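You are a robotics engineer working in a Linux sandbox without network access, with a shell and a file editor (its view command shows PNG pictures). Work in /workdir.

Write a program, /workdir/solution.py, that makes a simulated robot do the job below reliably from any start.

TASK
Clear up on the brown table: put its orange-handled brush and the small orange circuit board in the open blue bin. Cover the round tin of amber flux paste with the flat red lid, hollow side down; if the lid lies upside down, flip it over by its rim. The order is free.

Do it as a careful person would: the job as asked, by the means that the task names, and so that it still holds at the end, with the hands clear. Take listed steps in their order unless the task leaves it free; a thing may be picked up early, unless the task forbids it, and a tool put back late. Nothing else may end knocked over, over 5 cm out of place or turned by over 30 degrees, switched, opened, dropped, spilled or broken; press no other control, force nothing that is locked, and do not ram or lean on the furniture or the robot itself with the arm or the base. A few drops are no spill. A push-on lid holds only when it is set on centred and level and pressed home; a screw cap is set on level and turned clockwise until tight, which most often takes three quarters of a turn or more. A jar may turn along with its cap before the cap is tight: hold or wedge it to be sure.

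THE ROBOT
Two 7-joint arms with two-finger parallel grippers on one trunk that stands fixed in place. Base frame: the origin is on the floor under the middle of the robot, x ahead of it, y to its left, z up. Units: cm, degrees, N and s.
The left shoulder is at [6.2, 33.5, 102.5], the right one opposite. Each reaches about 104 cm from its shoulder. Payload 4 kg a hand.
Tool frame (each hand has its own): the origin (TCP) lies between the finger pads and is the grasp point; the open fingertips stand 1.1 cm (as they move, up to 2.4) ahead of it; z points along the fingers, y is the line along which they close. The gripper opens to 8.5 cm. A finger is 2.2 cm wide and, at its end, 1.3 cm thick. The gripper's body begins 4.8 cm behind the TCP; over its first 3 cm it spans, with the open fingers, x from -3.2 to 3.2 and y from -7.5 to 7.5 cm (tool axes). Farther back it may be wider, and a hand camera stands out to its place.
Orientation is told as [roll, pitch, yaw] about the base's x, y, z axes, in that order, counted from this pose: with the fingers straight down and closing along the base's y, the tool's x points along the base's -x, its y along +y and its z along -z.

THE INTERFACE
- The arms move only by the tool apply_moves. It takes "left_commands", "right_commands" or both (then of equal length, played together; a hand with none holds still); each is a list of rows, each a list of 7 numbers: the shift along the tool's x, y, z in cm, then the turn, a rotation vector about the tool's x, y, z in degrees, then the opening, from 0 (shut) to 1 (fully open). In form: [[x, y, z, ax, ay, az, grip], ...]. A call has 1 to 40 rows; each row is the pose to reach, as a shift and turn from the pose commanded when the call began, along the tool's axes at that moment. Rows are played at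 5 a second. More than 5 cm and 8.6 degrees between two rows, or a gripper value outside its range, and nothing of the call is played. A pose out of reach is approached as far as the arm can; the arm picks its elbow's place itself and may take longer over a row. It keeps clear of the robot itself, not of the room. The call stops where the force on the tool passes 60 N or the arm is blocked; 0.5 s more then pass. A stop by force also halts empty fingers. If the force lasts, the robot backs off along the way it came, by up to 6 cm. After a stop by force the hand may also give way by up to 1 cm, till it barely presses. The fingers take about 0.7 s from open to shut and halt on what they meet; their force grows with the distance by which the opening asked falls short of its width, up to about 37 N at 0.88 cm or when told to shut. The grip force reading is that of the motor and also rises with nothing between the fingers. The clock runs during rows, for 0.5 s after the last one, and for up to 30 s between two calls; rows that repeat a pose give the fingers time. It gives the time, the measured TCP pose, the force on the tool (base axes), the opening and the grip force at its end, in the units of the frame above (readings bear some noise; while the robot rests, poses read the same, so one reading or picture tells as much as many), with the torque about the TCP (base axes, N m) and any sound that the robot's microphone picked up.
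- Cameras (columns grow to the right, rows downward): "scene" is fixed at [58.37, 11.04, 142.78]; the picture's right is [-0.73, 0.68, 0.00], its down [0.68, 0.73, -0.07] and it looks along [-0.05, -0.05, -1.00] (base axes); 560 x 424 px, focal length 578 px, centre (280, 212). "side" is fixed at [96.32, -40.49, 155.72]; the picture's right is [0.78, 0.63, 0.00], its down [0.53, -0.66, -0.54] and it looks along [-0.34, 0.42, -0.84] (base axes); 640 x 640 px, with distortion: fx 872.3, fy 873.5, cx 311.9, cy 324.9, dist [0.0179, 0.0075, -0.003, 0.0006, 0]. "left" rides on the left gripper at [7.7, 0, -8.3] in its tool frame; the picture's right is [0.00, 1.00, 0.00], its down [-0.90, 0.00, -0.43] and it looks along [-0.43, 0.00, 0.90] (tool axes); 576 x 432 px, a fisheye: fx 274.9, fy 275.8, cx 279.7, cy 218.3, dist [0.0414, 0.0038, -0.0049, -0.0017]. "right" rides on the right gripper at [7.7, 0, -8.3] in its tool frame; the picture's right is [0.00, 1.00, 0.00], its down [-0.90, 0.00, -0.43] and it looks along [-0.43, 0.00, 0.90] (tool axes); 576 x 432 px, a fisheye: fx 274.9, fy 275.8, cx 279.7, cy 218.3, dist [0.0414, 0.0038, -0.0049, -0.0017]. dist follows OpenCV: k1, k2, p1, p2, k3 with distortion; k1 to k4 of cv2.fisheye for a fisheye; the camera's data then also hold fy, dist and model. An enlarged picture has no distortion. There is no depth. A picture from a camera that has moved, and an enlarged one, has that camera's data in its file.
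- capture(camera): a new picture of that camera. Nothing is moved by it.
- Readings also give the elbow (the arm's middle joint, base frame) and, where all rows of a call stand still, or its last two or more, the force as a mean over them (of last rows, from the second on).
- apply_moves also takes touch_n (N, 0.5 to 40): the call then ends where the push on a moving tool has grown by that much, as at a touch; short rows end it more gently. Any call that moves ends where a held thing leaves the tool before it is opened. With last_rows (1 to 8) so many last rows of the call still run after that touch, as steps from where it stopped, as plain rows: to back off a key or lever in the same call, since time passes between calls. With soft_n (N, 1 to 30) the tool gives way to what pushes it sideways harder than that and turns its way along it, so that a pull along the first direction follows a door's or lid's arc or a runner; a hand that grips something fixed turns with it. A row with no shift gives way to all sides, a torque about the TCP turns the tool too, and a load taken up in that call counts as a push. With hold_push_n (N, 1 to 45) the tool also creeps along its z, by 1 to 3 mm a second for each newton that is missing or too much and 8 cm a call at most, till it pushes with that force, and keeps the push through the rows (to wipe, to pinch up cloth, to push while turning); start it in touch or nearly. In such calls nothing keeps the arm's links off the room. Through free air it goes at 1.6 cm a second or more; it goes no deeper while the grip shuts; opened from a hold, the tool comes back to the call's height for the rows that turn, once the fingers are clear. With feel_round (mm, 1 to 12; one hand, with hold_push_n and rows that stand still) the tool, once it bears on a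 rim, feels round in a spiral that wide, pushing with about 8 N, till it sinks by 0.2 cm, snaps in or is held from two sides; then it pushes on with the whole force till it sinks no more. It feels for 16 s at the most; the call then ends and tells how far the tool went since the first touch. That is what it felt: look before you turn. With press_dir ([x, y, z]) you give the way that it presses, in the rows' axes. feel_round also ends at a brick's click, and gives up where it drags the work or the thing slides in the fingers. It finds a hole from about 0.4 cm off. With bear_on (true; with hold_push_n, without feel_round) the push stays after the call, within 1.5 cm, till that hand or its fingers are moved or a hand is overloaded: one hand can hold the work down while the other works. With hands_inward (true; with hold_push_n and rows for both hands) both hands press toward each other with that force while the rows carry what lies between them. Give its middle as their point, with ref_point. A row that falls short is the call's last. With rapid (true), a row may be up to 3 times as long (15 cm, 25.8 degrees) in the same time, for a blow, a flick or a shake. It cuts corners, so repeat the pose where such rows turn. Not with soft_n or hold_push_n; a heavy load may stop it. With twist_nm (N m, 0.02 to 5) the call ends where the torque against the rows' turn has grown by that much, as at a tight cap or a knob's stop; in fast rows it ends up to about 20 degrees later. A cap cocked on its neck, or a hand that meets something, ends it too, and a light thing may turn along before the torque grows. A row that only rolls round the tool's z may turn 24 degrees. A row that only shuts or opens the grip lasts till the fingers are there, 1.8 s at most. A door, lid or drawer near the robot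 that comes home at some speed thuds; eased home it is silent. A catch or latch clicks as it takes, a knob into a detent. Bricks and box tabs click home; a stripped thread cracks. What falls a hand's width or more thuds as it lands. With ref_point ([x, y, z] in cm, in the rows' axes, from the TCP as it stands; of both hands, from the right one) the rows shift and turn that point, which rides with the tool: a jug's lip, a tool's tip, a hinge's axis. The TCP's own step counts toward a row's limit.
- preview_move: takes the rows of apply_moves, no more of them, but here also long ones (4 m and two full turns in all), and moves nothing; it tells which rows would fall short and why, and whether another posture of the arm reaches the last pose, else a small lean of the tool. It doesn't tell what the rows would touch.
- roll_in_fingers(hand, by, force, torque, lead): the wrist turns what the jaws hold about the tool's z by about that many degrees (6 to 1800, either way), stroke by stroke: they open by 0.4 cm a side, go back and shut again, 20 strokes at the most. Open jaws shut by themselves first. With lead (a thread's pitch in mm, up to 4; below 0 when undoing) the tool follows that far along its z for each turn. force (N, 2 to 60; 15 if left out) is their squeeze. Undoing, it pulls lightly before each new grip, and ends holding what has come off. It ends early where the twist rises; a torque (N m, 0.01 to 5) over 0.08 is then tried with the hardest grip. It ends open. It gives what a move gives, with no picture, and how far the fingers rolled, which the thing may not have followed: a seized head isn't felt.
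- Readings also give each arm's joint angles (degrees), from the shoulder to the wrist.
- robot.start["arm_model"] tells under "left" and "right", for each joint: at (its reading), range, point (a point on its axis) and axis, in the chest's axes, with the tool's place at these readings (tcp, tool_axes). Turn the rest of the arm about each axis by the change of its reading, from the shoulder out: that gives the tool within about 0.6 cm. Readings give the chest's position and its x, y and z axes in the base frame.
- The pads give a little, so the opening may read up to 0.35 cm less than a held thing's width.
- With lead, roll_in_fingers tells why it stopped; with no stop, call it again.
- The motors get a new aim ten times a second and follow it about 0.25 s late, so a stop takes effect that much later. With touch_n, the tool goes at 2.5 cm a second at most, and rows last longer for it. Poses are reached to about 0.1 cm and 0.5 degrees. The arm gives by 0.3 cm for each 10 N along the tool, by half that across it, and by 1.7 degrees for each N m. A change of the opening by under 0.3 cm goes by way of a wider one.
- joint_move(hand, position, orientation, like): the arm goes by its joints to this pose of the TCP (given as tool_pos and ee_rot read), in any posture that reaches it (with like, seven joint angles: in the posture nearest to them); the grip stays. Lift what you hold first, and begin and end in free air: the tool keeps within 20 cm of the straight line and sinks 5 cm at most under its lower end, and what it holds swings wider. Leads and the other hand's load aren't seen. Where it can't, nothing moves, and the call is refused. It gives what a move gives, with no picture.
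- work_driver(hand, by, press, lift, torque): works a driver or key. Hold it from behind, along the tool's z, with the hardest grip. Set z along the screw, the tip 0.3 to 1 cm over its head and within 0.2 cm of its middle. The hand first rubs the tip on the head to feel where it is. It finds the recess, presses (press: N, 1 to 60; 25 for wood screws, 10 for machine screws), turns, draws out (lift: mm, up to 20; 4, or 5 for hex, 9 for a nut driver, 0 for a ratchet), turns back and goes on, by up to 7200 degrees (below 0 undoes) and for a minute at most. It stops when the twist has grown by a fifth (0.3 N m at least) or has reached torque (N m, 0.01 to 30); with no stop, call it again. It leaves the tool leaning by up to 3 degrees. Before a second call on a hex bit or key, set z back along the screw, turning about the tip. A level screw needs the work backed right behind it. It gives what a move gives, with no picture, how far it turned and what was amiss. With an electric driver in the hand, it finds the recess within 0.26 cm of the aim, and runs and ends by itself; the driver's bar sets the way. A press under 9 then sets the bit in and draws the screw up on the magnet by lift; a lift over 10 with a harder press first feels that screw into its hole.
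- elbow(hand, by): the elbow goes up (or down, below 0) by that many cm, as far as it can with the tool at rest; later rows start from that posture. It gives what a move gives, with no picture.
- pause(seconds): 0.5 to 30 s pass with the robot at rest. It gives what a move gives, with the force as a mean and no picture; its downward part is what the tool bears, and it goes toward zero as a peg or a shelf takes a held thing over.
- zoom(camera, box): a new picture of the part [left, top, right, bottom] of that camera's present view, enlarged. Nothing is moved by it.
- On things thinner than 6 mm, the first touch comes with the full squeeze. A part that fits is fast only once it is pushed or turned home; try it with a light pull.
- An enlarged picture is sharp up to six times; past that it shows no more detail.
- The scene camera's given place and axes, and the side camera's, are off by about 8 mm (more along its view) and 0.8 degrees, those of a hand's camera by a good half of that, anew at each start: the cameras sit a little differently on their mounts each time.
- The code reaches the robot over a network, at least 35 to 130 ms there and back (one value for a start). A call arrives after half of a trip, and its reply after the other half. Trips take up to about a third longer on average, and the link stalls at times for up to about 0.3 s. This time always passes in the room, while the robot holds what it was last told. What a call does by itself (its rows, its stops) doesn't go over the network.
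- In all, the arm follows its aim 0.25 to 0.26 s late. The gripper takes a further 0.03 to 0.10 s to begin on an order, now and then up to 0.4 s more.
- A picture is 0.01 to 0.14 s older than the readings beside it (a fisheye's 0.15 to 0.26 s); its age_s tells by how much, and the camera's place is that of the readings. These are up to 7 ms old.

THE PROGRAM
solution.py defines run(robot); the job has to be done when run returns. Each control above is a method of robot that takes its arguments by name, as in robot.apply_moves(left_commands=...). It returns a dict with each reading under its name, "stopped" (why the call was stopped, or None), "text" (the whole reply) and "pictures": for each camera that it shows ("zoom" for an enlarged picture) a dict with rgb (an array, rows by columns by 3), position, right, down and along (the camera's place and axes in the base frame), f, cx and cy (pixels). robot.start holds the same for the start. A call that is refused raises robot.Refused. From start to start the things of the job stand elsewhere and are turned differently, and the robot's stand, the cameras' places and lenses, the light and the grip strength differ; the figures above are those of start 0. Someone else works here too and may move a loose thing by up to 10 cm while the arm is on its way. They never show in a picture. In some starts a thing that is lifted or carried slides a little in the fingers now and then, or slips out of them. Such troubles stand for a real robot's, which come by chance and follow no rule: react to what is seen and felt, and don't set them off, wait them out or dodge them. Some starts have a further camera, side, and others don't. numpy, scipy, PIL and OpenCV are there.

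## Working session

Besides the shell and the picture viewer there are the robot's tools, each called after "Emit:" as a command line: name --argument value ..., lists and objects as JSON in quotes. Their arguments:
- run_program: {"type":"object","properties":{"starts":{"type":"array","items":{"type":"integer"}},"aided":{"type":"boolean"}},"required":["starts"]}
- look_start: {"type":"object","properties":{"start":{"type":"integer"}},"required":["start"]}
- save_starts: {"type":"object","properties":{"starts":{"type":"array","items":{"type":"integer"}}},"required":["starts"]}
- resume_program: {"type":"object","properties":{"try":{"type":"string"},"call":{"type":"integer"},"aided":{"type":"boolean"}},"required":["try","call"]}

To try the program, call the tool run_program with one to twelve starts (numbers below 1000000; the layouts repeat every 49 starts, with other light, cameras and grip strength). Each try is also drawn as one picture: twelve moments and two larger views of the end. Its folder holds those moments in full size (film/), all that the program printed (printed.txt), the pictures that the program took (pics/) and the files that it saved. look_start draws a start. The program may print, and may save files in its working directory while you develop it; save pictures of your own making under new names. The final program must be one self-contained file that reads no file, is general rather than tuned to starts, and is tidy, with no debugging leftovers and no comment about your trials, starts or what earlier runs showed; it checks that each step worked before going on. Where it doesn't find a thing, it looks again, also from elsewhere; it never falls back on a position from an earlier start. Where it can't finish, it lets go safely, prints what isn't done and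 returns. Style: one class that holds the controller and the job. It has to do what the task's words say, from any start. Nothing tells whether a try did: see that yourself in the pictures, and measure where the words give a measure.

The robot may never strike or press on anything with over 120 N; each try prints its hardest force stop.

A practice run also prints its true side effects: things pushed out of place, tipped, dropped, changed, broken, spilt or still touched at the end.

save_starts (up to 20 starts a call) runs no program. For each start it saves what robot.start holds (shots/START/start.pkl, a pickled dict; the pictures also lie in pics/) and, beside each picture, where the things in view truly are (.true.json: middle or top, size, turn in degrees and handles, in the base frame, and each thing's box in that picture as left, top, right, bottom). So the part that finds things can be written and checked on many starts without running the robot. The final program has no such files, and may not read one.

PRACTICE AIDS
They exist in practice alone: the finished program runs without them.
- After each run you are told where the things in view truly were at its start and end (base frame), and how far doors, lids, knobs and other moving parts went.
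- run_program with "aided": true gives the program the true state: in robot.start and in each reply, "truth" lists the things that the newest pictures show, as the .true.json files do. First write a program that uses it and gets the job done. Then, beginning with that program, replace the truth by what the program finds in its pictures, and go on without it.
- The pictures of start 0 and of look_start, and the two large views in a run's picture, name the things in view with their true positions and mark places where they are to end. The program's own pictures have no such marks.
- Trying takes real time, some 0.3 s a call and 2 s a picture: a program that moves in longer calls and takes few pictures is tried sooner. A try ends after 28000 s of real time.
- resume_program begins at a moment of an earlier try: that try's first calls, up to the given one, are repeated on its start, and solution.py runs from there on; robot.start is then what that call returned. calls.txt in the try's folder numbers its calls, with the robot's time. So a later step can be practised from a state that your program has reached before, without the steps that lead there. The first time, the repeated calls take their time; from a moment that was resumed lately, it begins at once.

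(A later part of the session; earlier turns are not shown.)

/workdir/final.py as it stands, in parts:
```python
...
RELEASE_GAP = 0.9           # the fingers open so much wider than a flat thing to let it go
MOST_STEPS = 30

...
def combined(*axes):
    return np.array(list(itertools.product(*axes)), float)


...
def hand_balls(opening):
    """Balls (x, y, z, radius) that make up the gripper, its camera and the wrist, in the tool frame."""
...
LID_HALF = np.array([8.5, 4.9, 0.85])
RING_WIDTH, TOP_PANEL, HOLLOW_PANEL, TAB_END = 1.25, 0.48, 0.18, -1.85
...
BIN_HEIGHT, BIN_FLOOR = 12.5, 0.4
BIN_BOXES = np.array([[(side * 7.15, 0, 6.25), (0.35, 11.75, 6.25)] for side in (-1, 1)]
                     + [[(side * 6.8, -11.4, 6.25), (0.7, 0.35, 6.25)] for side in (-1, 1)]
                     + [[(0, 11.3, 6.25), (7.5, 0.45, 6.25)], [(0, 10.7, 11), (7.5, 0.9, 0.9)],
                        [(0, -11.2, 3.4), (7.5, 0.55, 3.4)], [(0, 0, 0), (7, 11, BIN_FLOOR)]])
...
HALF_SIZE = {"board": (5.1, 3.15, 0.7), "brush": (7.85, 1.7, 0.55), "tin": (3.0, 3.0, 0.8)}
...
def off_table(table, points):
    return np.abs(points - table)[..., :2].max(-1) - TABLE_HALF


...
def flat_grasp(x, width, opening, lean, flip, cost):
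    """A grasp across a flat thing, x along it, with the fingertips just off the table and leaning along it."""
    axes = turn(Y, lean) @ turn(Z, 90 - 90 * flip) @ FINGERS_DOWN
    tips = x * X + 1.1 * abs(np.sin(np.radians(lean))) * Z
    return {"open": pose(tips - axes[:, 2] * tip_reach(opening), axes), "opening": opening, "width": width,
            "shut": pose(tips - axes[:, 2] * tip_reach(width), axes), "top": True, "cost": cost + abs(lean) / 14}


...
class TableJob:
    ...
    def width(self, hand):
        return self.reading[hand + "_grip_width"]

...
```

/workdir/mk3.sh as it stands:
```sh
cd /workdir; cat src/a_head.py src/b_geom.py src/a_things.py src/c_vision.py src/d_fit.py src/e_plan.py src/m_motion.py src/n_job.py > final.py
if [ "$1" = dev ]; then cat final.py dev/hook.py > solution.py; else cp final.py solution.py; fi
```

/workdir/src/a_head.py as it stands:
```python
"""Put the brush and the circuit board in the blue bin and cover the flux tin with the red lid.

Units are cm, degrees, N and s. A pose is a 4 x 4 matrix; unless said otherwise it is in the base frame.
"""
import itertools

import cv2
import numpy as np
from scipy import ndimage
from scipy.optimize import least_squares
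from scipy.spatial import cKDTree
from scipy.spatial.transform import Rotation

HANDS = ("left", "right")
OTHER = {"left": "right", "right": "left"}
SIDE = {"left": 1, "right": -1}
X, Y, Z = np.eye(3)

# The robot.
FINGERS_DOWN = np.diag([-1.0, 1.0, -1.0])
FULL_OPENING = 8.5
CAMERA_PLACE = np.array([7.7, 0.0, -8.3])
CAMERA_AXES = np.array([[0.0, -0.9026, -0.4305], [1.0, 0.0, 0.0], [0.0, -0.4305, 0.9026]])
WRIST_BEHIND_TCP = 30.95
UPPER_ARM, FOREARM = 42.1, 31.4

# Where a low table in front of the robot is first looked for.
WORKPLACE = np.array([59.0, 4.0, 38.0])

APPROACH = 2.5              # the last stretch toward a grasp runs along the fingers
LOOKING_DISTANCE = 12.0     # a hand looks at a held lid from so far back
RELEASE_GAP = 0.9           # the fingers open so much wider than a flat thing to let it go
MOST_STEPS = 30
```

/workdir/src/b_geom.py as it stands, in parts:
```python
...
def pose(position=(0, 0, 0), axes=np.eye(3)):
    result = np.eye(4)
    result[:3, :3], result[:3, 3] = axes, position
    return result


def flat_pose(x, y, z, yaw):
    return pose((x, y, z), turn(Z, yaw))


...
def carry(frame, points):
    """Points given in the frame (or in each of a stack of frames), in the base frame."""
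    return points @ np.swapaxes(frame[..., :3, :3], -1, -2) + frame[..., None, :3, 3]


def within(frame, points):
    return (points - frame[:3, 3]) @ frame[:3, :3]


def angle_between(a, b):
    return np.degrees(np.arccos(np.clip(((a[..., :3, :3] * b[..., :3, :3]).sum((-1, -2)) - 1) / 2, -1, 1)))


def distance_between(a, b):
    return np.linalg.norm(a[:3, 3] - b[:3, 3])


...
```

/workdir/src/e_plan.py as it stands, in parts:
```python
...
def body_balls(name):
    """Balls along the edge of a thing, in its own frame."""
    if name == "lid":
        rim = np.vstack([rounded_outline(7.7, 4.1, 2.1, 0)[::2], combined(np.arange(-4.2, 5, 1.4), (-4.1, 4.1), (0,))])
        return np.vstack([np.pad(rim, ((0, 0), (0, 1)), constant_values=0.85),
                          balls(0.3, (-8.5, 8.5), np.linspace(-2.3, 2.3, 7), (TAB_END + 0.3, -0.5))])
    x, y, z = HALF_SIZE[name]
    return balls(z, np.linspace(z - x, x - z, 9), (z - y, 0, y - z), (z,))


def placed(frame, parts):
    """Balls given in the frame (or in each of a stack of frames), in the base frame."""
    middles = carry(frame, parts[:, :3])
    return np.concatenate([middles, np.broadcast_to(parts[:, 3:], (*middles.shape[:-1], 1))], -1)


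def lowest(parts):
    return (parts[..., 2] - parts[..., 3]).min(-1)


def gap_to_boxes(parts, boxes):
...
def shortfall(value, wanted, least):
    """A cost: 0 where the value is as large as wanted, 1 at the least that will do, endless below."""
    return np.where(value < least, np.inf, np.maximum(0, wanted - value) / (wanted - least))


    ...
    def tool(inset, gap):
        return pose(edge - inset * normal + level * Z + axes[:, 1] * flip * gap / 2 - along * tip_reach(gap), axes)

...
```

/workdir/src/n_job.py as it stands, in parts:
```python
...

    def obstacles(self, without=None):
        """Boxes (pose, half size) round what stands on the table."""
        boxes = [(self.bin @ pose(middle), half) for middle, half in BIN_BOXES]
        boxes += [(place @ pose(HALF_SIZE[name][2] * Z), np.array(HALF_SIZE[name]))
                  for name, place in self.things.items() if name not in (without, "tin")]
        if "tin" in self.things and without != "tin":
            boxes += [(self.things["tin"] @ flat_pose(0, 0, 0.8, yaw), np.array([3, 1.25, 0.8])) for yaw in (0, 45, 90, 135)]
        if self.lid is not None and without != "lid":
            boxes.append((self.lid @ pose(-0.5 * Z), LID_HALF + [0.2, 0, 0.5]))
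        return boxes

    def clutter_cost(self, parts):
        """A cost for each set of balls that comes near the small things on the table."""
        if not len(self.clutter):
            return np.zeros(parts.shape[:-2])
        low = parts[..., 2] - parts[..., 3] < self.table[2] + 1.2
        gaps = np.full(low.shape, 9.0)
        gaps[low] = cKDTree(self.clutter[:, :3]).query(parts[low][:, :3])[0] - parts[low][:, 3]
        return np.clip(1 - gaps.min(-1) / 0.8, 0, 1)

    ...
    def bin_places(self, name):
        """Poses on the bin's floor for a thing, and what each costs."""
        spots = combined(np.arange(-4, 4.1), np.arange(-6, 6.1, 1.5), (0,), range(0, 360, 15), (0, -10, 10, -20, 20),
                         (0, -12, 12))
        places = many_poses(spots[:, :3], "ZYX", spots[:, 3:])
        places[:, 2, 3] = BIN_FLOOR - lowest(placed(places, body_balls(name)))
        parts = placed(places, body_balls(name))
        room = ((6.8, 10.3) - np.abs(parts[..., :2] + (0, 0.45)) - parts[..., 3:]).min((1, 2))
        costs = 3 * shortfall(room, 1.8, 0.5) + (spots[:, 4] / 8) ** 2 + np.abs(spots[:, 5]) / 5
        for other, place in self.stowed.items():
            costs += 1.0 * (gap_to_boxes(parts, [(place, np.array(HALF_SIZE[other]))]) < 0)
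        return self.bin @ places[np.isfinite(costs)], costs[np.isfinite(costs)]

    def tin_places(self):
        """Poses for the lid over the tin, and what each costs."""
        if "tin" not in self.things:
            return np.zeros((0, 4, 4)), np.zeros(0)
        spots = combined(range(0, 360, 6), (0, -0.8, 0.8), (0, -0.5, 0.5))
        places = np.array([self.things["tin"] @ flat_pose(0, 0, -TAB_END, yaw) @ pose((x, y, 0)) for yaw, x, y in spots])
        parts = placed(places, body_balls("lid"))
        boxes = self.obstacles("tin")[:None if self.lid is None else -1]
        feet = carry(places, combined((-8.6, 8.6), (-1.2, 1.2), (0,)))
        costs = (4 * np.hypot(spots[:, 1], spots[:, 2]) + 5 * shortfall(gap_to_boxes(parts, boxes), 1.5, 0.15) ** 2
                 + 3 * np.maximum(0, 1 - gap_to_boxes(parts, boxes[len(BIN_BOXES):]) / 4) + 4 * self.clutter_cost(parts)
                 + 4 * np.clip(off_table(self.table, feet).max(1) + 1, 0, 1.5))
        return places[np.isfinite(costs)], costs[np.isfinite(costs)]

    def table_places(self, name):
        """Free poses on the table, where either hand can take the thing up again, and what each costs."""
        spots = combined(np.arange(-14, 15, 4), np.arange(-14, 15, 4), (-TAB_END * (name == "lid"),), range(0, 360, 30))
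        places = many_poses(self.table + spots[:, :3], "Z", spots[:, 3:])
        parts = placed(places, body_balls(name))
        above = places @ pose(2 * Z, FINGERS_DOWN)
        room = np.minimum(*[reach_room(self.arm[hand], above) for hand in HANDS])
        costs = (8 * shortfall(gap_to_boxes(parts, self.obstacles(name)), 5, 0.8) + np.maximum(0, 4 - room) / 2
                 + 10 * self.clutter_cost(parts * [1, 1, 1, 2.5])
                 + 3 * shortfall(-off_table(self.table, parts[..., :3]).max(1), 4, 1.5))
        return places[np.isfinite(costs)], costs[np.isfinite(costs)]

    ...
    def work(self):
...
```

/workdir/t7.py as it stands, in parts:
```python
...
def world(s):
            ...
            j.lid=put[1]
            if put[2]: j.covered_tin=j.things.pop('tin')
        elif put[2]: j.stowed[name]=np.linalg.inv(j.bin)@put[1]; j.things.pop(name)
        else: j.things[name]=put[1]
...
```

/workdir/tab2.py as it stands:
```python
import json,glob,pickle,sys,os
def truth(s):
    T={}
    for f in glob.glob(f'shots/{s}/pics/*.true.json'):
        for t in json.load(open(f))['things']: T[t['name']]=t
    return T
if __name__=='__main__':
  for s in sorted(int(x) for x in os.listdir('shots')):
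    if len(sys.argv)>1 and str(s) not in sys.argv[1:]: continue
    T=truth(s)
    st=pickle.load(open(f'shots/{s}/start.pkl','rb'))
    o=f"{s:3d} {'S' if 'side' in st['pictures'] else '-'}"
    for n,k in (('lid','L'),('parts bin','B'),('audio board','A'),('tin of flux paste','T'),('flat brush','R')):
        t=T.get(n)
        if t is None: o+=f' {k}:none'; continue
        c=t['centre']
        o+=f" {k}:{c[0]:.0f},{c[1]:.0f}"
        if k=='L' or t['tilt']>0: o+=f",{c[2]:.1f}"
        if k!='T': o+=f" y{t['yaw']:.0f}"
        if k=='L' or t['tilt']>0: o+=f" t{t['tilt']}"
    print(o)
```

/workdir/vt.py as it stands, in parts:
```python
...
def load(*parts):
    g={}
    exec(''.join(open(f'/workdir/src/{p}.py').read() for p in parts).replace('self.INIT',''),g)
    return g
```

```bash
cd /workdir && python3 - <<'E'
def sub(f,a,b,n=1):
    s=open(f).read(); assert a in s,(f,a); open(f,'w').write(s.replace(a,b,n))
f='src/n_job.py'
s=open(f).read()
a=s.index('    def tin_places(self):'); b=s.index('    def table_places(self, name):')
s=s[:a]+'''    def hindrance(self, places):
        """A cost for each pose of the lid at which it leaves the fingers no room beside the board or the brush."""
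        costs = np.zeros(len(places))
        for name in {"board", "brush"} & {*self.things}:
            upright = [grasp for grasp in self.grasps[name] if grasp["open"][2, 2] < -0.99]
            tools = self.things[name] @ np.array([grasp["open"] for grasp in upright])
            fingers = hand_balls(upright[0]["opening"])[:20]
            room = gap_to_boxes(placed(tools, fingers), self.obstacles(name, "lid"))
            beside = gap_to_boxes(placed(np.linalg.inv(places)[:, None] @ tools, fingers), [lid_box(np.eye(4))])
            costs += np.minimum(8 * shortfall(np.minimum(beside, room).max(1), 1.3, 0.1) ** 2, 25) * (room.max() > 0.1)
        return costs

    def tin_places(self):
        """Poses for the lid over the tin, and what each costs."""
        if "tin" not in self.things:
            return np.zeros((0, 4, 4)), np.zeros(0)
        spots = combined(range(0, 360, 6), (0, -0.8, 0.8), (0, -0.5, 0.5))
        places = np.array([self.things["tin"] @ flat_pose(0, 0, -TAB_END, yaw) @ pose((x, y, 0)) for yaw, x, y in spots])
        parts = placed(places, body_balls("lid"))
        feet = carry(places, combined((-8.6, 8.6), (-1.2, 1.2), (0,)))
        costs = (4 * np.hypot(spots[:, 1], spots[:, 2]) + self.hindrance(places) + 4 * self.clutter_cost(parts)
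                 + 5 * shortfall(gap_to_boxes(parts, self.obstacles("tin", "lid")), 1.5, 0.15) ** 2
                 + 4 * np.clip(off_table(self.table, feet).max(1) + 1, 0, 1.5))
        return places[np.isfinite(costs)], costs[np.isfinite(costs)]

'''+s[b:]
a=s.index('    def obstacles(self'); b=s.index('    def clutter_cost(')
s=s[:a]+'''    def obstacles(self, *without):
        """Boxes (pose, half size) round what stands on the table."""
        boxes = [(self.bin @ pose(middle), half) for middle, half in BIN_BOXES]
        for name in sorted({*self.things} - {*without}):
            half, yaws = ((3, 1.25, 0.8), (0, 45, 90, 135)) if name == "tin" else (HALF_SIZE[name], (0,))
            boxes += [(self.things[name] @ flat_pose(0, 0, half[2], yaw), np.array(half)) for yaw in yaws]
        return boxes if self.lid is None or "lid" in without else [*boxes, lid_box(self.lid)]

'''+s[b:]
s=s.replace('''        places[:, 2, 3] = BIN_FLOOR - lowest(placed(places, body_balls(name)))
        parts = placed(places, body_balls(name))
        room = ((6.8, 10.3) - np.abs(parts[..., :2] + (0, 0.45)) - parts[..., 3:]).min((1, 2))
''','''        parts = placed(places, body_balls(name))
        places[:, 2, 3] = BIN_FLOOR - lowest(parts)
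        room = ((6.8, 10.3) - np.abs(parts[..., :2] + (0, 0.45)) - parts[..., 3:]).min((1, 2))
''').replace('''            costs += 1.0 * (gap_to_boxes(parts, [(place, np.array(HALF_SIZE[other]))]) < 0)''',
'''            costs += gap_to_boxes(parts, [(place, np.array(HALF_SIZE[other]))]) < 0''')
s=s.replace('''np.linspace(z - x, x - z, 9)''','')
open(f,'w').write(s)
sub('src/e_plan.py','''def placed(frame, parts):''','''def lid_box(place):
    return place @ pose(-0.5 * Z), LID_HALF + [0.2, 0, 0.5]


def placed(frame, parts):''')
sub('t7.py',"if put[2]: j.covered_tin=j.things.pop('tin')","""if put[2]: j.covered_tin=j.things.pop('tin')
            elif j.covered_tin is not None: j.things['tin']=j.covered_tin; j.covered_tin=None""")
E
cat > dev/hook.py <<'E'


# ---- dev hook
import pickle as _pk, traceback as _tb, time as _tm
np.set_printoptions(precision=2, suppress=True, linewidth=200)
_N = {"lid": "lid", "bin": "parts bin", "board": "audio board", "brush": "flat brush", "tin": "tin of flux paste"}
def _d(P):
    if P is None: return "None"
    return "[%.1f %.1f %.1f y%.0f t%.0f]" % (*P[:3, 3], np.degrees(np.arctan2(P[1, 0], P[0, 0])), np.degrees(np.arccos(np.clip(P[2, 2], -1, 1))))
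class _Spy:
    def __init__(self, robot): self._r = robot; self.truth = {}; self.n = 0; self.t = 0; self.note(robot.start)
    def note(self, r):
        for t in r.get("truth") or []: self.truth[t["name"]] = t
        self.t = r.get("t", self.t)
    def __getattr__(self, k):
        v = getattr(self._r, k)
        if k in ("start", "Refused") or not callable(v): return v
        def f(**kw):
            self.n += 1
            try: r = v(**kw)
            except self._r.Refused as e:
                print("   refused", k, str(e)[:150]); raise
            self.note(r)
            if r.get("stopped") and not (kw.get("touch_n") == 2): print("   #%d stop: %s" % (self.n, r["stopped"]))
            if r.get("sound") or "sound" in r["text"] and "no sound" not in r["text"]:
                print("   #%d snd:" % self.n, [l for l in r["text"].split("\n") if "sound" in l][:1])
            return r
        return f
class Dev(TableJob):
    k = 0
    def log(self, *a): print("#%d t%.0f" % (self.robot.n, self.robot.t), *a, flush=True)
    def err(self, n, P):
        t = self.robot.truth.get(_N[n])
        if t is None or P is None: return ""
        e = P[:3, 3] - t["centre"]
        return "(e%.2f,%.2f" % (e[0], e[1]) + (",%.2f t%.0f" % (e[2], t["tilt"]) if n == "lid" else "") + ")"
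    def state(self):
        return " ".join("%s%s%s" % (n, _d(P), self.err(n, P)) for n, P in [("bin", self.bin), ("lid", self.lid), *self.things.items()])
    def pictures(self, *w):
        v = super().pictures(*w); Dev.k += 1
        _pk.dump(dict(views=[{k: x[k] for k in x if k not in ("red", "blue", "orange", "clear")} for x in v], truth=dict(self.robot.truth), n=self.robot.n,
                      state={k: getattr(self, k) for k in ("table", "bin", "lid", "things", "load", "stowed", "mount", "clutter", "covered_tin")}), open("v%02d.pkl" % Dev.k, "wb"))
        return v
    def survey(self):
        super().survey(); self.log("survey v%d" % Dev.k, self.state(), "stowed", list(self.stowed), "clutter", len(self.clutter))
    def glance(self, *a, **k):
        v = super().glance(*a, **k); self.log("glance v%d" % Dev.k, self.state()); return v
    def fetch(self, name, plans):
        self.log("fetch", name, ["%.1f %s %s" % (p[0], p[1][0], "T" if p[2]["top"] else "H") for p in plans[:3]])
        super().fetch(name, plans)
    def pinch(self, hand, place, grasp):
        self.log("pinch", hand, "tool", _d(place @ grasp["open"]), "in thing", grasp["shut"][:3, 3], grasp["shut"][:3, 2])
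        r = super().pinch(hand, place, grasp); self.log("  felt", r[:3, 3] - place[:3, 3], "w %.2f" % self.width(hand)); return r
    def measure_load(self, views):
        old = self.load["place"]; super().measure_load(views); P = self.tool(self.load["hand"]) @ self.load["place"]
        self.log("load moved %.2f cm %.1f deg" % (distance_between(old, self.load["place"]), angle_between(old, self.load["place"])), _d(P), self.err("lid", P), "w %.2f" % self.width(self.load["hand"]))
    def set_down(self, place, final):
        self.log("set_down", self.load["name"], _d(place), final, "tool", _d(place @ np.linalg.inv(self.load["place"])))
        super().set_down(place, final)
    def feel_toward(self, hand, goal):
        r = super().feel_toward(hand, goal); self.log("  feel", r, "short", self.tool(hand)[:3, 3] - goal[:3, 3]); return r
    def hand_over(self):
        self.log("hand_over"); super().hand_over()
    def recover(self):
        self.log("recover", [l.strip().split(", in ")[-1] + ":" + l.split("line ")[1].split(",")[0] for l in _tb.format_exc().split("\n") if "File" in l][1:]); super().recover()
def run(robot):
    t0 = _tm.process_time(); j = Dev(_Spy(robot)); j.work(); j.log("end cpu %.0f" % (_tm.process_time() - t0))
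E
python3 t7.py 0 21 39 && sh mk3.sh dev
```

```text
0 lid 6.4 l H2.1 | ho19.6 g2.3 put7.1 | brush 3.0 l T1.2 put1.8 | lid 26.6 l T1.5 put25.1 SPARE | lid 6.4 r T0.0 put6.4 | lid 25.2 r T0.0 put25.2 SPARE | lid 6.4 r T0.0 put6.4 10s
21 lid 30.2 l T1.6 put23.8 | brush 2.5 l T0.6 put1.9 | lid 27.0 r T0.4 put26.6 SPARE | board 8.5 r T2.0 put6.4 | lid 4.8 r T0.4 put4.4 15s
39 lid 33.7 r T1.1 put32.6 | brush 2.4 l T0.6 put1.7 | lid 27.0 r T1.1 put25.9 SPARE | board 9.8 r T2.7 put5.6 | lid 7.2 r T2.0 put5.3 15s
```

```bash
cd /workdir && cat > t8.py <<'E'
exec(open('t7.py').read().split("if __name__")[0])
for s in range(49):
    j=world(s)
    if 'board' not in j.things: print(s,'no board'); continue
    j.lid=None
    o=[]
    for op in (8.0,7.3):
        G=[flat_grasp(x,6.3,op,lean,1,0) for x in (0,-1.5,1.5,-3,3) for lean in (0,)]+[flat_grasp(x,6.3,op,lean,-1,0) for x in (0,-1.5,1.5,-3,3) for lean in (0,)]
        T=j.things['board']@np.array([g['open'] for g in G])
        o.append(gap_to_boxes(placed(T,hand_balls(op)),j.obstacles('board')).max().round(1))
    print(s,o,within(j.bin,j.things['board'][:3,3]),round(np.degrees(np.arctan2(*(np.linalg.inv(j.bin)@j.things['board'])[[1,0],0]))))
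E
python3 t8.py; python3 -c "
from tab2 import truth
print(truth(0)['audio board']); print(truth(0)['flat brush'])"
```

```text
0 [np.float64(-0.7), np.float64(-0.4)] [14.3  6.6  0. ] -86
1 [np.float64(6.7), np.float64(7.1)] [22.  -4.2  0. ] -89
2 [np.float64(0.5), np.float64(0.9)] [-13.4 -20.    0. ] 1
3 [np.float64(3.9), np.float64(4.0)] [-29.9   3.4   0. ] -90
4 [np.float64(5.6), np.float64(5.9)] [-19.7  -1.    0. ] -133
5 [np.float64(3.9), np.float64(4.2)] [-17.9   3.8   0. ] 72
6 [np.float64(0.5), np.float64(0.9)] [-17.6  15.    0. ] -106
7 [np.float64(8.0), np.float64(8.4)] [-8.5 27.   0. ] 3
8 [np.float64(0.5), np.float64(0.9)] [18.2 18.6  0. ] 171
9 [np.float64(7.7), np.float64(7.8)] [  9.  -24.1   0. ] -24
10 [np.float64(5.4), np.float64(5.6)] [ 8.4 29.5  0. ] 169
11 [np.float64(0.5), np.float64(0.9)] [22.  -7.7  0. ] 70
12 [np.float64(0.5), np.float64(0.9)] [-13.4 -20.    0. ] 1
13 [np.float64(0.5), np.float64(0.9)] [23.6  9.1  0. ] 105
14 [np.float64(5.3), np.float64(5.4)] [28.6 10.9  0. ] 122
15 [np.float64(6.0), np.float64(6.1)] [-16.8  -3.3   0. ] 148
16 [np.float64(7.0), np.float64(7.3)] [22.5  5.3  0. ] 85
17 [np.float64(5.6), np.float64(5.6)] [  3.8 -19.9   0. ] -111
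18 [np.float64(0.5), np.float64(0.9)] [-18.5   6.1   0. ] -88
19 [np.float64(0.5), np.float64(0.9)] [-20.1   9.3   0. ] -88
20 [np.float64(2.0), np.float64(2.1)] [-14.8  -4.3   0. ] 15
21 [np.float64(5.3), np.float64(5.5)] [28.3  9.9  0. ] -62
22 [np.float64(2.8), np.float64(2.9)] [-20.8  -7.8   0. ] -159
23 [np.float64(3.1), np.float64(3.4)] [ 26.9 -13.6   0. ] -91
24 [np.float64(4.4), np.float64(4.6)] [-31.7   0.6   0. ] -88
25 [np.float64(9.6), np.float64(9.9)] [-26.1  -0.5   0. ] 160
26 [np.float64(0.5), np.float64(0.9)] [-22.6  10.5   0. ] -87
27 [np.float64(0.5), np.float64(0.9)] [-17.1  15.7   0. ] -107
28 [np.float64(5.0), np.float64(5.3)] [-13.3  20.7   0. ] -137
29 [np.float64(3.0), np.float64(3.2)] [-17.5  -3.5   0. ] 5
30 [np.float64(2.6), np.float64(3.0)] [-17.5   6.4   0. ] 97
31 [np.float64(0.5), np.float64(0.9)] [-25.9   8.6   0. ] -86
32 [np.float64(0.5), np.float64(0.9)] [-24.   -4.9   0. ] -63
33 [np.float64(8.0), np.float64(8.2)] [-19.    2.7   0. ] -43
34 [np.float64(0.5), np.float64(0.9)] [-25.3  12.6   0. ] -91
35 [np.float64(0.0), np.float64(0.4)] [-15.2  -2.9   0. ] -92
36 [np.float64(10.2), np.float64(10.4)] [-31.8   7.9   0. ] 8
37 [np.float64(5.7), np.float64(6.0)] [-29.2  -7.8   0. ] -83
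38 [np.float64(0.5), np.float64(0.9)] [21.3 -3.7  0. ] 77
39 [np.float64(1.5), np.float64(1.7)] [24.   8.7  0. ] -123
40 [np.float64(0.5), np.float64(0.9)] [-24.2  -5.4   0. ] -75
41 [np.float64(0.5), np.float64(0.9)] [-3.7 24.2  0. ] -179
42 [np.float64(0.5), np.float64(0.9)] [-22.6  11.6   0. ] -97
43 [np.float64(6.5), np.float64(6.7)] [21.6 10.5  0. ] 77
44 [np.float64(3.9), np.float64(4.2)] [-14.  -25.3   0. ] -175
45 [np.float64(0.5), np.float64(0.9)] [17.  18.3  0. ] 173
46 [np.float64(3.9), np.float64(4.1)] [ 24.3 -16.7   0. ] 86
47 [np.float64(4.9), np.float64(4.8)] [ 23.9 -16.6   0. ] -107
48 [np.float64(0.5), np.float64(0.9)] [ 15.6 -19.5   0. ] 65
{'name': 'audio board', 'centre': [69.9, 6.4, 38.7], 'size': [6.3, 10.2, 1.4], 'yaw': 82.0, 'tilt': 0, 'foot_top_z': [38.0, 39.4], 'box': [119, 213, 138, 256]}
{'name': 'flat brush', 'centre': [49.1, 2.7, 38.5], 'size': [15.7, 3.4, 1.1], 'yaw': 16.0, 'tilt': 0, 'foot_top_z': [37.9, 39.1], 'box': [71, 92, 128, 182]}
```

Emit:
run_program --starts '[6,2,3,14]' --aided true

```text
start 6: the program ran to its end; ended at 415 s after 223 calls; force stops 0; side effects: none; picture: runs/015_start6/film.png
truly, at the start (base frame, cm): flat brush middle [49.1, -2.3, 38.5], turned 16.0 degrees; parts bin middle [64.3, 13.7, 44.2], turned 107.0 degrees; audio board middle [55.1, -7.5, 38.7], turned -89.0 degrees; lid middle [59.0, 12.7, 51.8], turned -90.0 degrees; tin of flux paste middle [68.9, -4.9, 38.8], turned -74.0 degrees; piece of sleeving middle [44.7, -10.4, 38.3]; brass lug middle [49.5, -6.2, 38.1], turned -89.0 degrees; screw middle [42.2, -2.4, 38.3], turned -170.0 degrees; fan rotor middle [56.3, -43.0, 39.4], turned to -0.0 degrees (shut 0.0, open 360.0)
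truly, at the end (base frame, cm): flat brush middle [64.2, 13.8, 39.7], turned 16.0 degrees; parts bin middle [64.3, 13.7, 44.2], turned 107.0 degrees; audio board middle [61.7, 12.6, 39.1], turned -29.0 degrees; lid middle [69.1, -4.8, 39.8], turned -90.0 degrees; tin of flux paste middle [68.9, -4.9, 38.8], turned -74.0 degrees; piece of sleeving middle [44.7, -10.4, 38.3]; brass lug middle [49.5, -6.2, 38.1], turned -89.0 degrees; fan rotor middle [56.3, -43.0, 39.4], turned to -0.0 degrees (shut 0.0, open 360.0); screw middle [42.2, -2.4, 38.3], turned -170.0 degrees
truly, parts that move: fan rotor turns from 0 (shut) to 360 (open) degrees: -0 at the start, -0 to -0 on the way, -0 at the end; fan head turns from 0 (shut) to 25 (open) degrees: -0 at the start, -0 to -0 on the way, -0 at the end
Trying again: the lid is not where it was expected
Trying again: the left hand did not arrive (stopped in row 2 (left hand): the force on the tool changed by as much as was asked; the commanded pose now lies on the row's line, as far along as the tool got)
Trying again: the fingers shut on 0.26 cm, not on 6.30 cm
Trying again: the fingers met something too early
The job is done.

start 2: the program ran to its end; ended at 531 s after 284 calls; force stops 1, the hardest at 60 N; side effects: none; picture: runs/015_start2/film.png
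truly, at the start (base frame, cm): flat brush middle [49.1, 2.7, 38.5], turned 16.0 degrees; parts bin middle [68.5, 17.5, 44.2], turned 0.0 degrees; audio board middle [55.1, -2.5, 38.7], turned -89.0 degrees; lid middle [51.1, 17.5, 38.8], turned -90.0 degrees; tin of flux paste middle [65.5, -0.3, 38.8], turned 111.0 degrees; piece of sleeving middle [44.7, -5.4, 38.3]; brass lug middle [49.5, -1.2, 38.1], turned -89.0 degrees; brown table middle [55.9, 9.1, 19.0], turned -90.0 degrees; fan rotor middle [56.3, -38.0, 39.4], turned to -0.0 degrees (shut 0.0, open 360.0)
truly, at the end (base frame, cm): flat brush middle [67.7, 17.2, 38.9], turned 105.0 degrees; parts bin middle [68.5, 17.5, 44.2], turned 0.0 degrees; audio board middle [68.5, 14.5, 40.1], turned -149.0 degrees; lid middle [65.9, -0.1, 39.8], turned 1.0 degrees; tin of flux paste middle [65.5, -0.3, 38.8], turned 111.0 degrees; fan rotor middle [56.3, -38.0, 39.4], turned to -0.0 degrees (shut 0.0, open 360.0); piece of sleeving middle [44.7, -5.4, 38.3]
truly, parts that move: fan rotor turns from 0 (shut) to 360 (open) degrees: -0 at the start, -0 to -0 on the way, -0 at the end; fan head turns from 0 (shut) to 25 (open) degrees: -0 at the start, -0 to -0 on the way, -0 at the end
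Trying again: the fingers shut on 4.11 cm, not on 6.30 cm
Trying again: the fingers shut on 4.14 cm, not on 6.30 cm
Trying again: the fingers shut on 3.87 cm, not on 6.30 cm
Trying again: the left hand did not arrive (stopped in row 1 (left hand): the held thing left the tool; the commanded pose is now the measured one)
Trying again: the fingers shut on 0.19 cm, not on 6.30 cm
The job is done.

start 3: the program ran to its end; ended at 173 s after 147 calls; force stops 0; side effects: spares box/cap is still touched; picture: runs/015_start3/film.png
truly, at the start (base frame, cm): flat brush middle [54.1, 2.7, 38.5], turned 16.0 degrees; parts bin middle [67.1, 21.4, 44.2], turned 81.0 degrees; audio board middle [59.1, -7.6, 38.7], turned -99.0 degrees; lid middle [63.5, 18.5, 46.5], turned -99.0 degrees; tin of flux paste middle [69.5, -2.6, 38.8], turned 84.0 degrees; piece of sleeving middle [49.7, -5.4, 38.3]; brass lug middle [54.5, -1.2, 38.1], turned -89.0 degrees; screw middle [47.2, 2.6, 38.3], turned -170.0 degrees; fan rotor middle [61.3, -38.0, 39.4], turned to -0.0 degrees (shut 0.0, open 360.0)
truly, at the end (base frame, cm): flat brush middle [54.1, 2.7, 38.5], turned 16.0 degrees; parts bin middle [66.9, 21.0, 44.2], turned 83.0 degrees; audio board middle [59.1, -7.6, 38.7], turned -99.0 degrees; lid middle [51.8, 20.5, 78.4], turned 93.0 degrees; tin of flux paste middle [69.5, -2.6, 38.8], turned 84.0 degrees; piece of sleeving middle [49.7, -5.4, 38.3]; fan rotor middle [61.3, -38.0, 39.4], turned to -0.0 degrees (shut 0.0, open 360.0); brass lug middle [54.5, -1.2, 38.1], turned -89.0 degrees
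truly, parts that move: fan rotor turns from 0 (shut) to 360 (open) degrees: -0 at the start, -0 to -0 on the way, -0 at the end; fan head turns from 0 (shut) to 25 (open) degrees: -0 at the start, -0 to -0 on the way, -0 at the end
Trying again: the fingers shut on 0.00 cm, not on 1.59 cm
Trying again: the lid is not where it was expected
Trying again: the lid is not where it was expected
Trying again: the lid is not where it was expected
Trying again: the lid is not where it was expected
Trying again: the lid is not where it was expected
Trying again: the lid is not where it was expected
Trying again: the lid is not where it was expected
Trying again: the lid is not where it was expected
Trying again: the lid is not where it was expected
Trying again: the lid is not where it was expected
Trying again: the lid is not where it was expected
Trying again: the lid is not where it was expected
Trying again: the lid is not where it was expected
Trying again: the lid is not where it was expected
Trying again: the lid is not where it was expected
Trying again: the lid is not where it was expected
Trying again: the lid is not where it was expected
Trying again: the lid is not where it was expected
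Trying again: the lid is not where it was expected
Trying again: the lid is not where it was expected
Trying again: the lid is not where it was expected
Trying again: the lid is not where it was expected
Trying again: the lid is not where it was expected
Trying again: the lid is not where it was expected
Trying again: the lid is not where it was expected
Trying again: the lid is not where it was expected
Trying again: the lid is not where it was expected
Trying again: the lid is not where it was expected
Not done: the board is not in the bin; the brush is not in the bin; the tin is not covered

start 14: the program ran to its end; ended at 398 s after 349 calls; force stops 0; side effects: none; picture: runs/015_start14/film.png
truly, at the start (base frame, cm): flat brush middle [49.1, -2.3, 38.5], turned 16.0 degrees; parts bin middle [63.2, 16.7, 44.2], turned -116.0 degrees; audio board middle [60.4, -13.8, 38.7], turned -84.0 degrees; lid middle [65.1, 15.5, 39.2], turned -35.0 degrees; tin of flux paste middle [66.8, -4.5, 38.8], turned 76.0 degrees; piece of sleeving middle [44.7, -10.4, 38.3]; brass lug middle [49.5, -6.2, 38.1], turned -89.0 degrees; fan rotor middle [56.3, -43.0, 39.4], turned to -0.0 degrees (shut 0.0, open 360.0)
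truly, at the end (base frame, cm): flat brush middle [63.7, 17.6, 39.8], turned -10.0 degrees; parts bin middle [63.2, 16.7, 44.2], turned -116.0 degrees; audio board middle [60.7, 18.1, 39.1], turned -85.0 degrees; lid middle [67.1, -4.2, 39.8], turned -25.0 degrees; tin of flux paste middle [66.8, -4.5, 38.8], turned 76.0 degrees; piece of sleeving middle [44.7, -10.4, 38.3]; brass lug middle [49.5, -6.2, 38.1], turned -89.0 degrees; fan rotor middle [56.3, -43.0, 39.4], turned to -0.0 degrees (shut 0.0, open 360.0)
truly, parts that move: fan rotor turns from 0 (shut) to 360 (open) degrees: -0 at the start, -0 to -0 on the way, -0 at the end; small pliers handle turns from 0 (shut) to 30 (open) degrees: 0 at the start, 0 to 0 on the way, 0 at the end; fan head turns from 0 (shut) to 25 (open) degrees: -0 at the start, -0 to -0 on the way, -0 at the end
Trying again: the fingers met something too early
Trying again: the lid or something beside it has been moved
Trying again: no hand gets to the board
The job is done.
```

```bash
cd /workdir && cut -c1-260 runs/015_start6/printed.txt; echo; cut -c1-260 runs/015_start3/printed.txt | head -24
```

```text
Trying again: the lid is not where it was expected
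Trying again: the left hand did not arrive (stopped in row 2 (left hand): the force on the tool changed by as much as was asked; the commanded pose now lies on the row's line, as far along as the tool got)
Trying again: the fingers shut on 0.26 cm, not on 6.30 cm
Trying again: the fingers met something too early
The job is done.

Trying again: the fingers shut on 0.00 cm, not on 1.59 cm
Trying again: the lid is not where it was expected
Trying again: the lid is not where it was expected
Trying again: the lid is not where it was expected
Trying again: the lid is not where it was expected
Trying again: the lid is not where it was expected
Trying again: the lid is not where it was expected
Trying again: the lid is not where it was expected
Trying again: the lid is not where it was expected
Trying again: the lid is not where it was expected
Trying again: the lid is not where it was expected
Trying again: the lid is not where it was expected
Trying again: the lid is not where it was expected
Trying again: the lid is not where it was expected
Trying again: the lid is not where it was expected
Trying again: the lid is not where it was expected
Trying again: the lid is not where it was expected
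Trying again: the lid is not where it was expected
Trying again: the lid is not where it was expected
Trying again: the lid is not where it was expected
Trying again: the lid is not where it was expected
Trying again: the lid is not where it was expected
Trying again: the lid is not where it was expected
Trying again: the lid is not where it was expected
```

View /workdir/runs/015_start3/film.png

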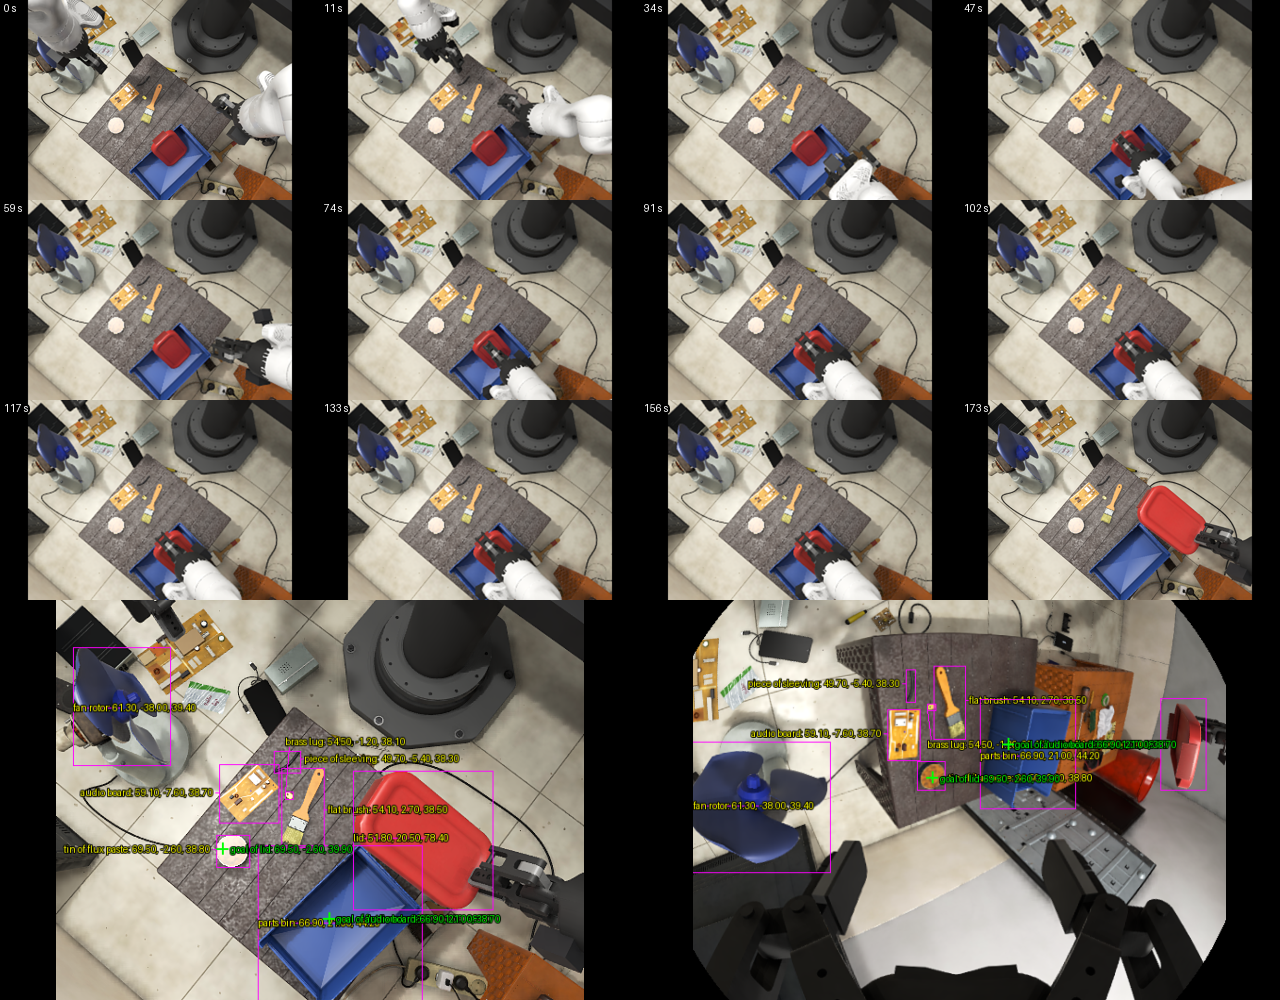

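```bash
cd /workdir && cat > mk3.sh <<'E'
cd /workdir; cat src/a_head.py src/b_geom.py src/a_things.py src/c_vision.py src/d_fit.py src/e_plan.py src/m_motion.py src/n_job.py > final.py
if [ "$1" = dev ]; then cat final.py dev/hook.py > solution.py; fi
if [ "$1" = final ]; then cp final.py solution.py; fi
E
sed -i 's/^MOST_STEPS = 30/MOST_STEPS = 16/' src/a_head.py; sh mk3.sh dev; tail -3 solution.py
```

```text
        self.log("recover", [l.strip().split(", in ")[-1] + ":" + l.split("line ")[1].split(",")[0] for l in _tb.format_exc().split("\n") if "File" in l][1:]); super().recover()
def run(robot):
    t0 = _tm.process_time(); j = Dev(_Spy(robot)); j.work(); j.log("end cpu %.0f" % (_tm.process_time() - t0))
```

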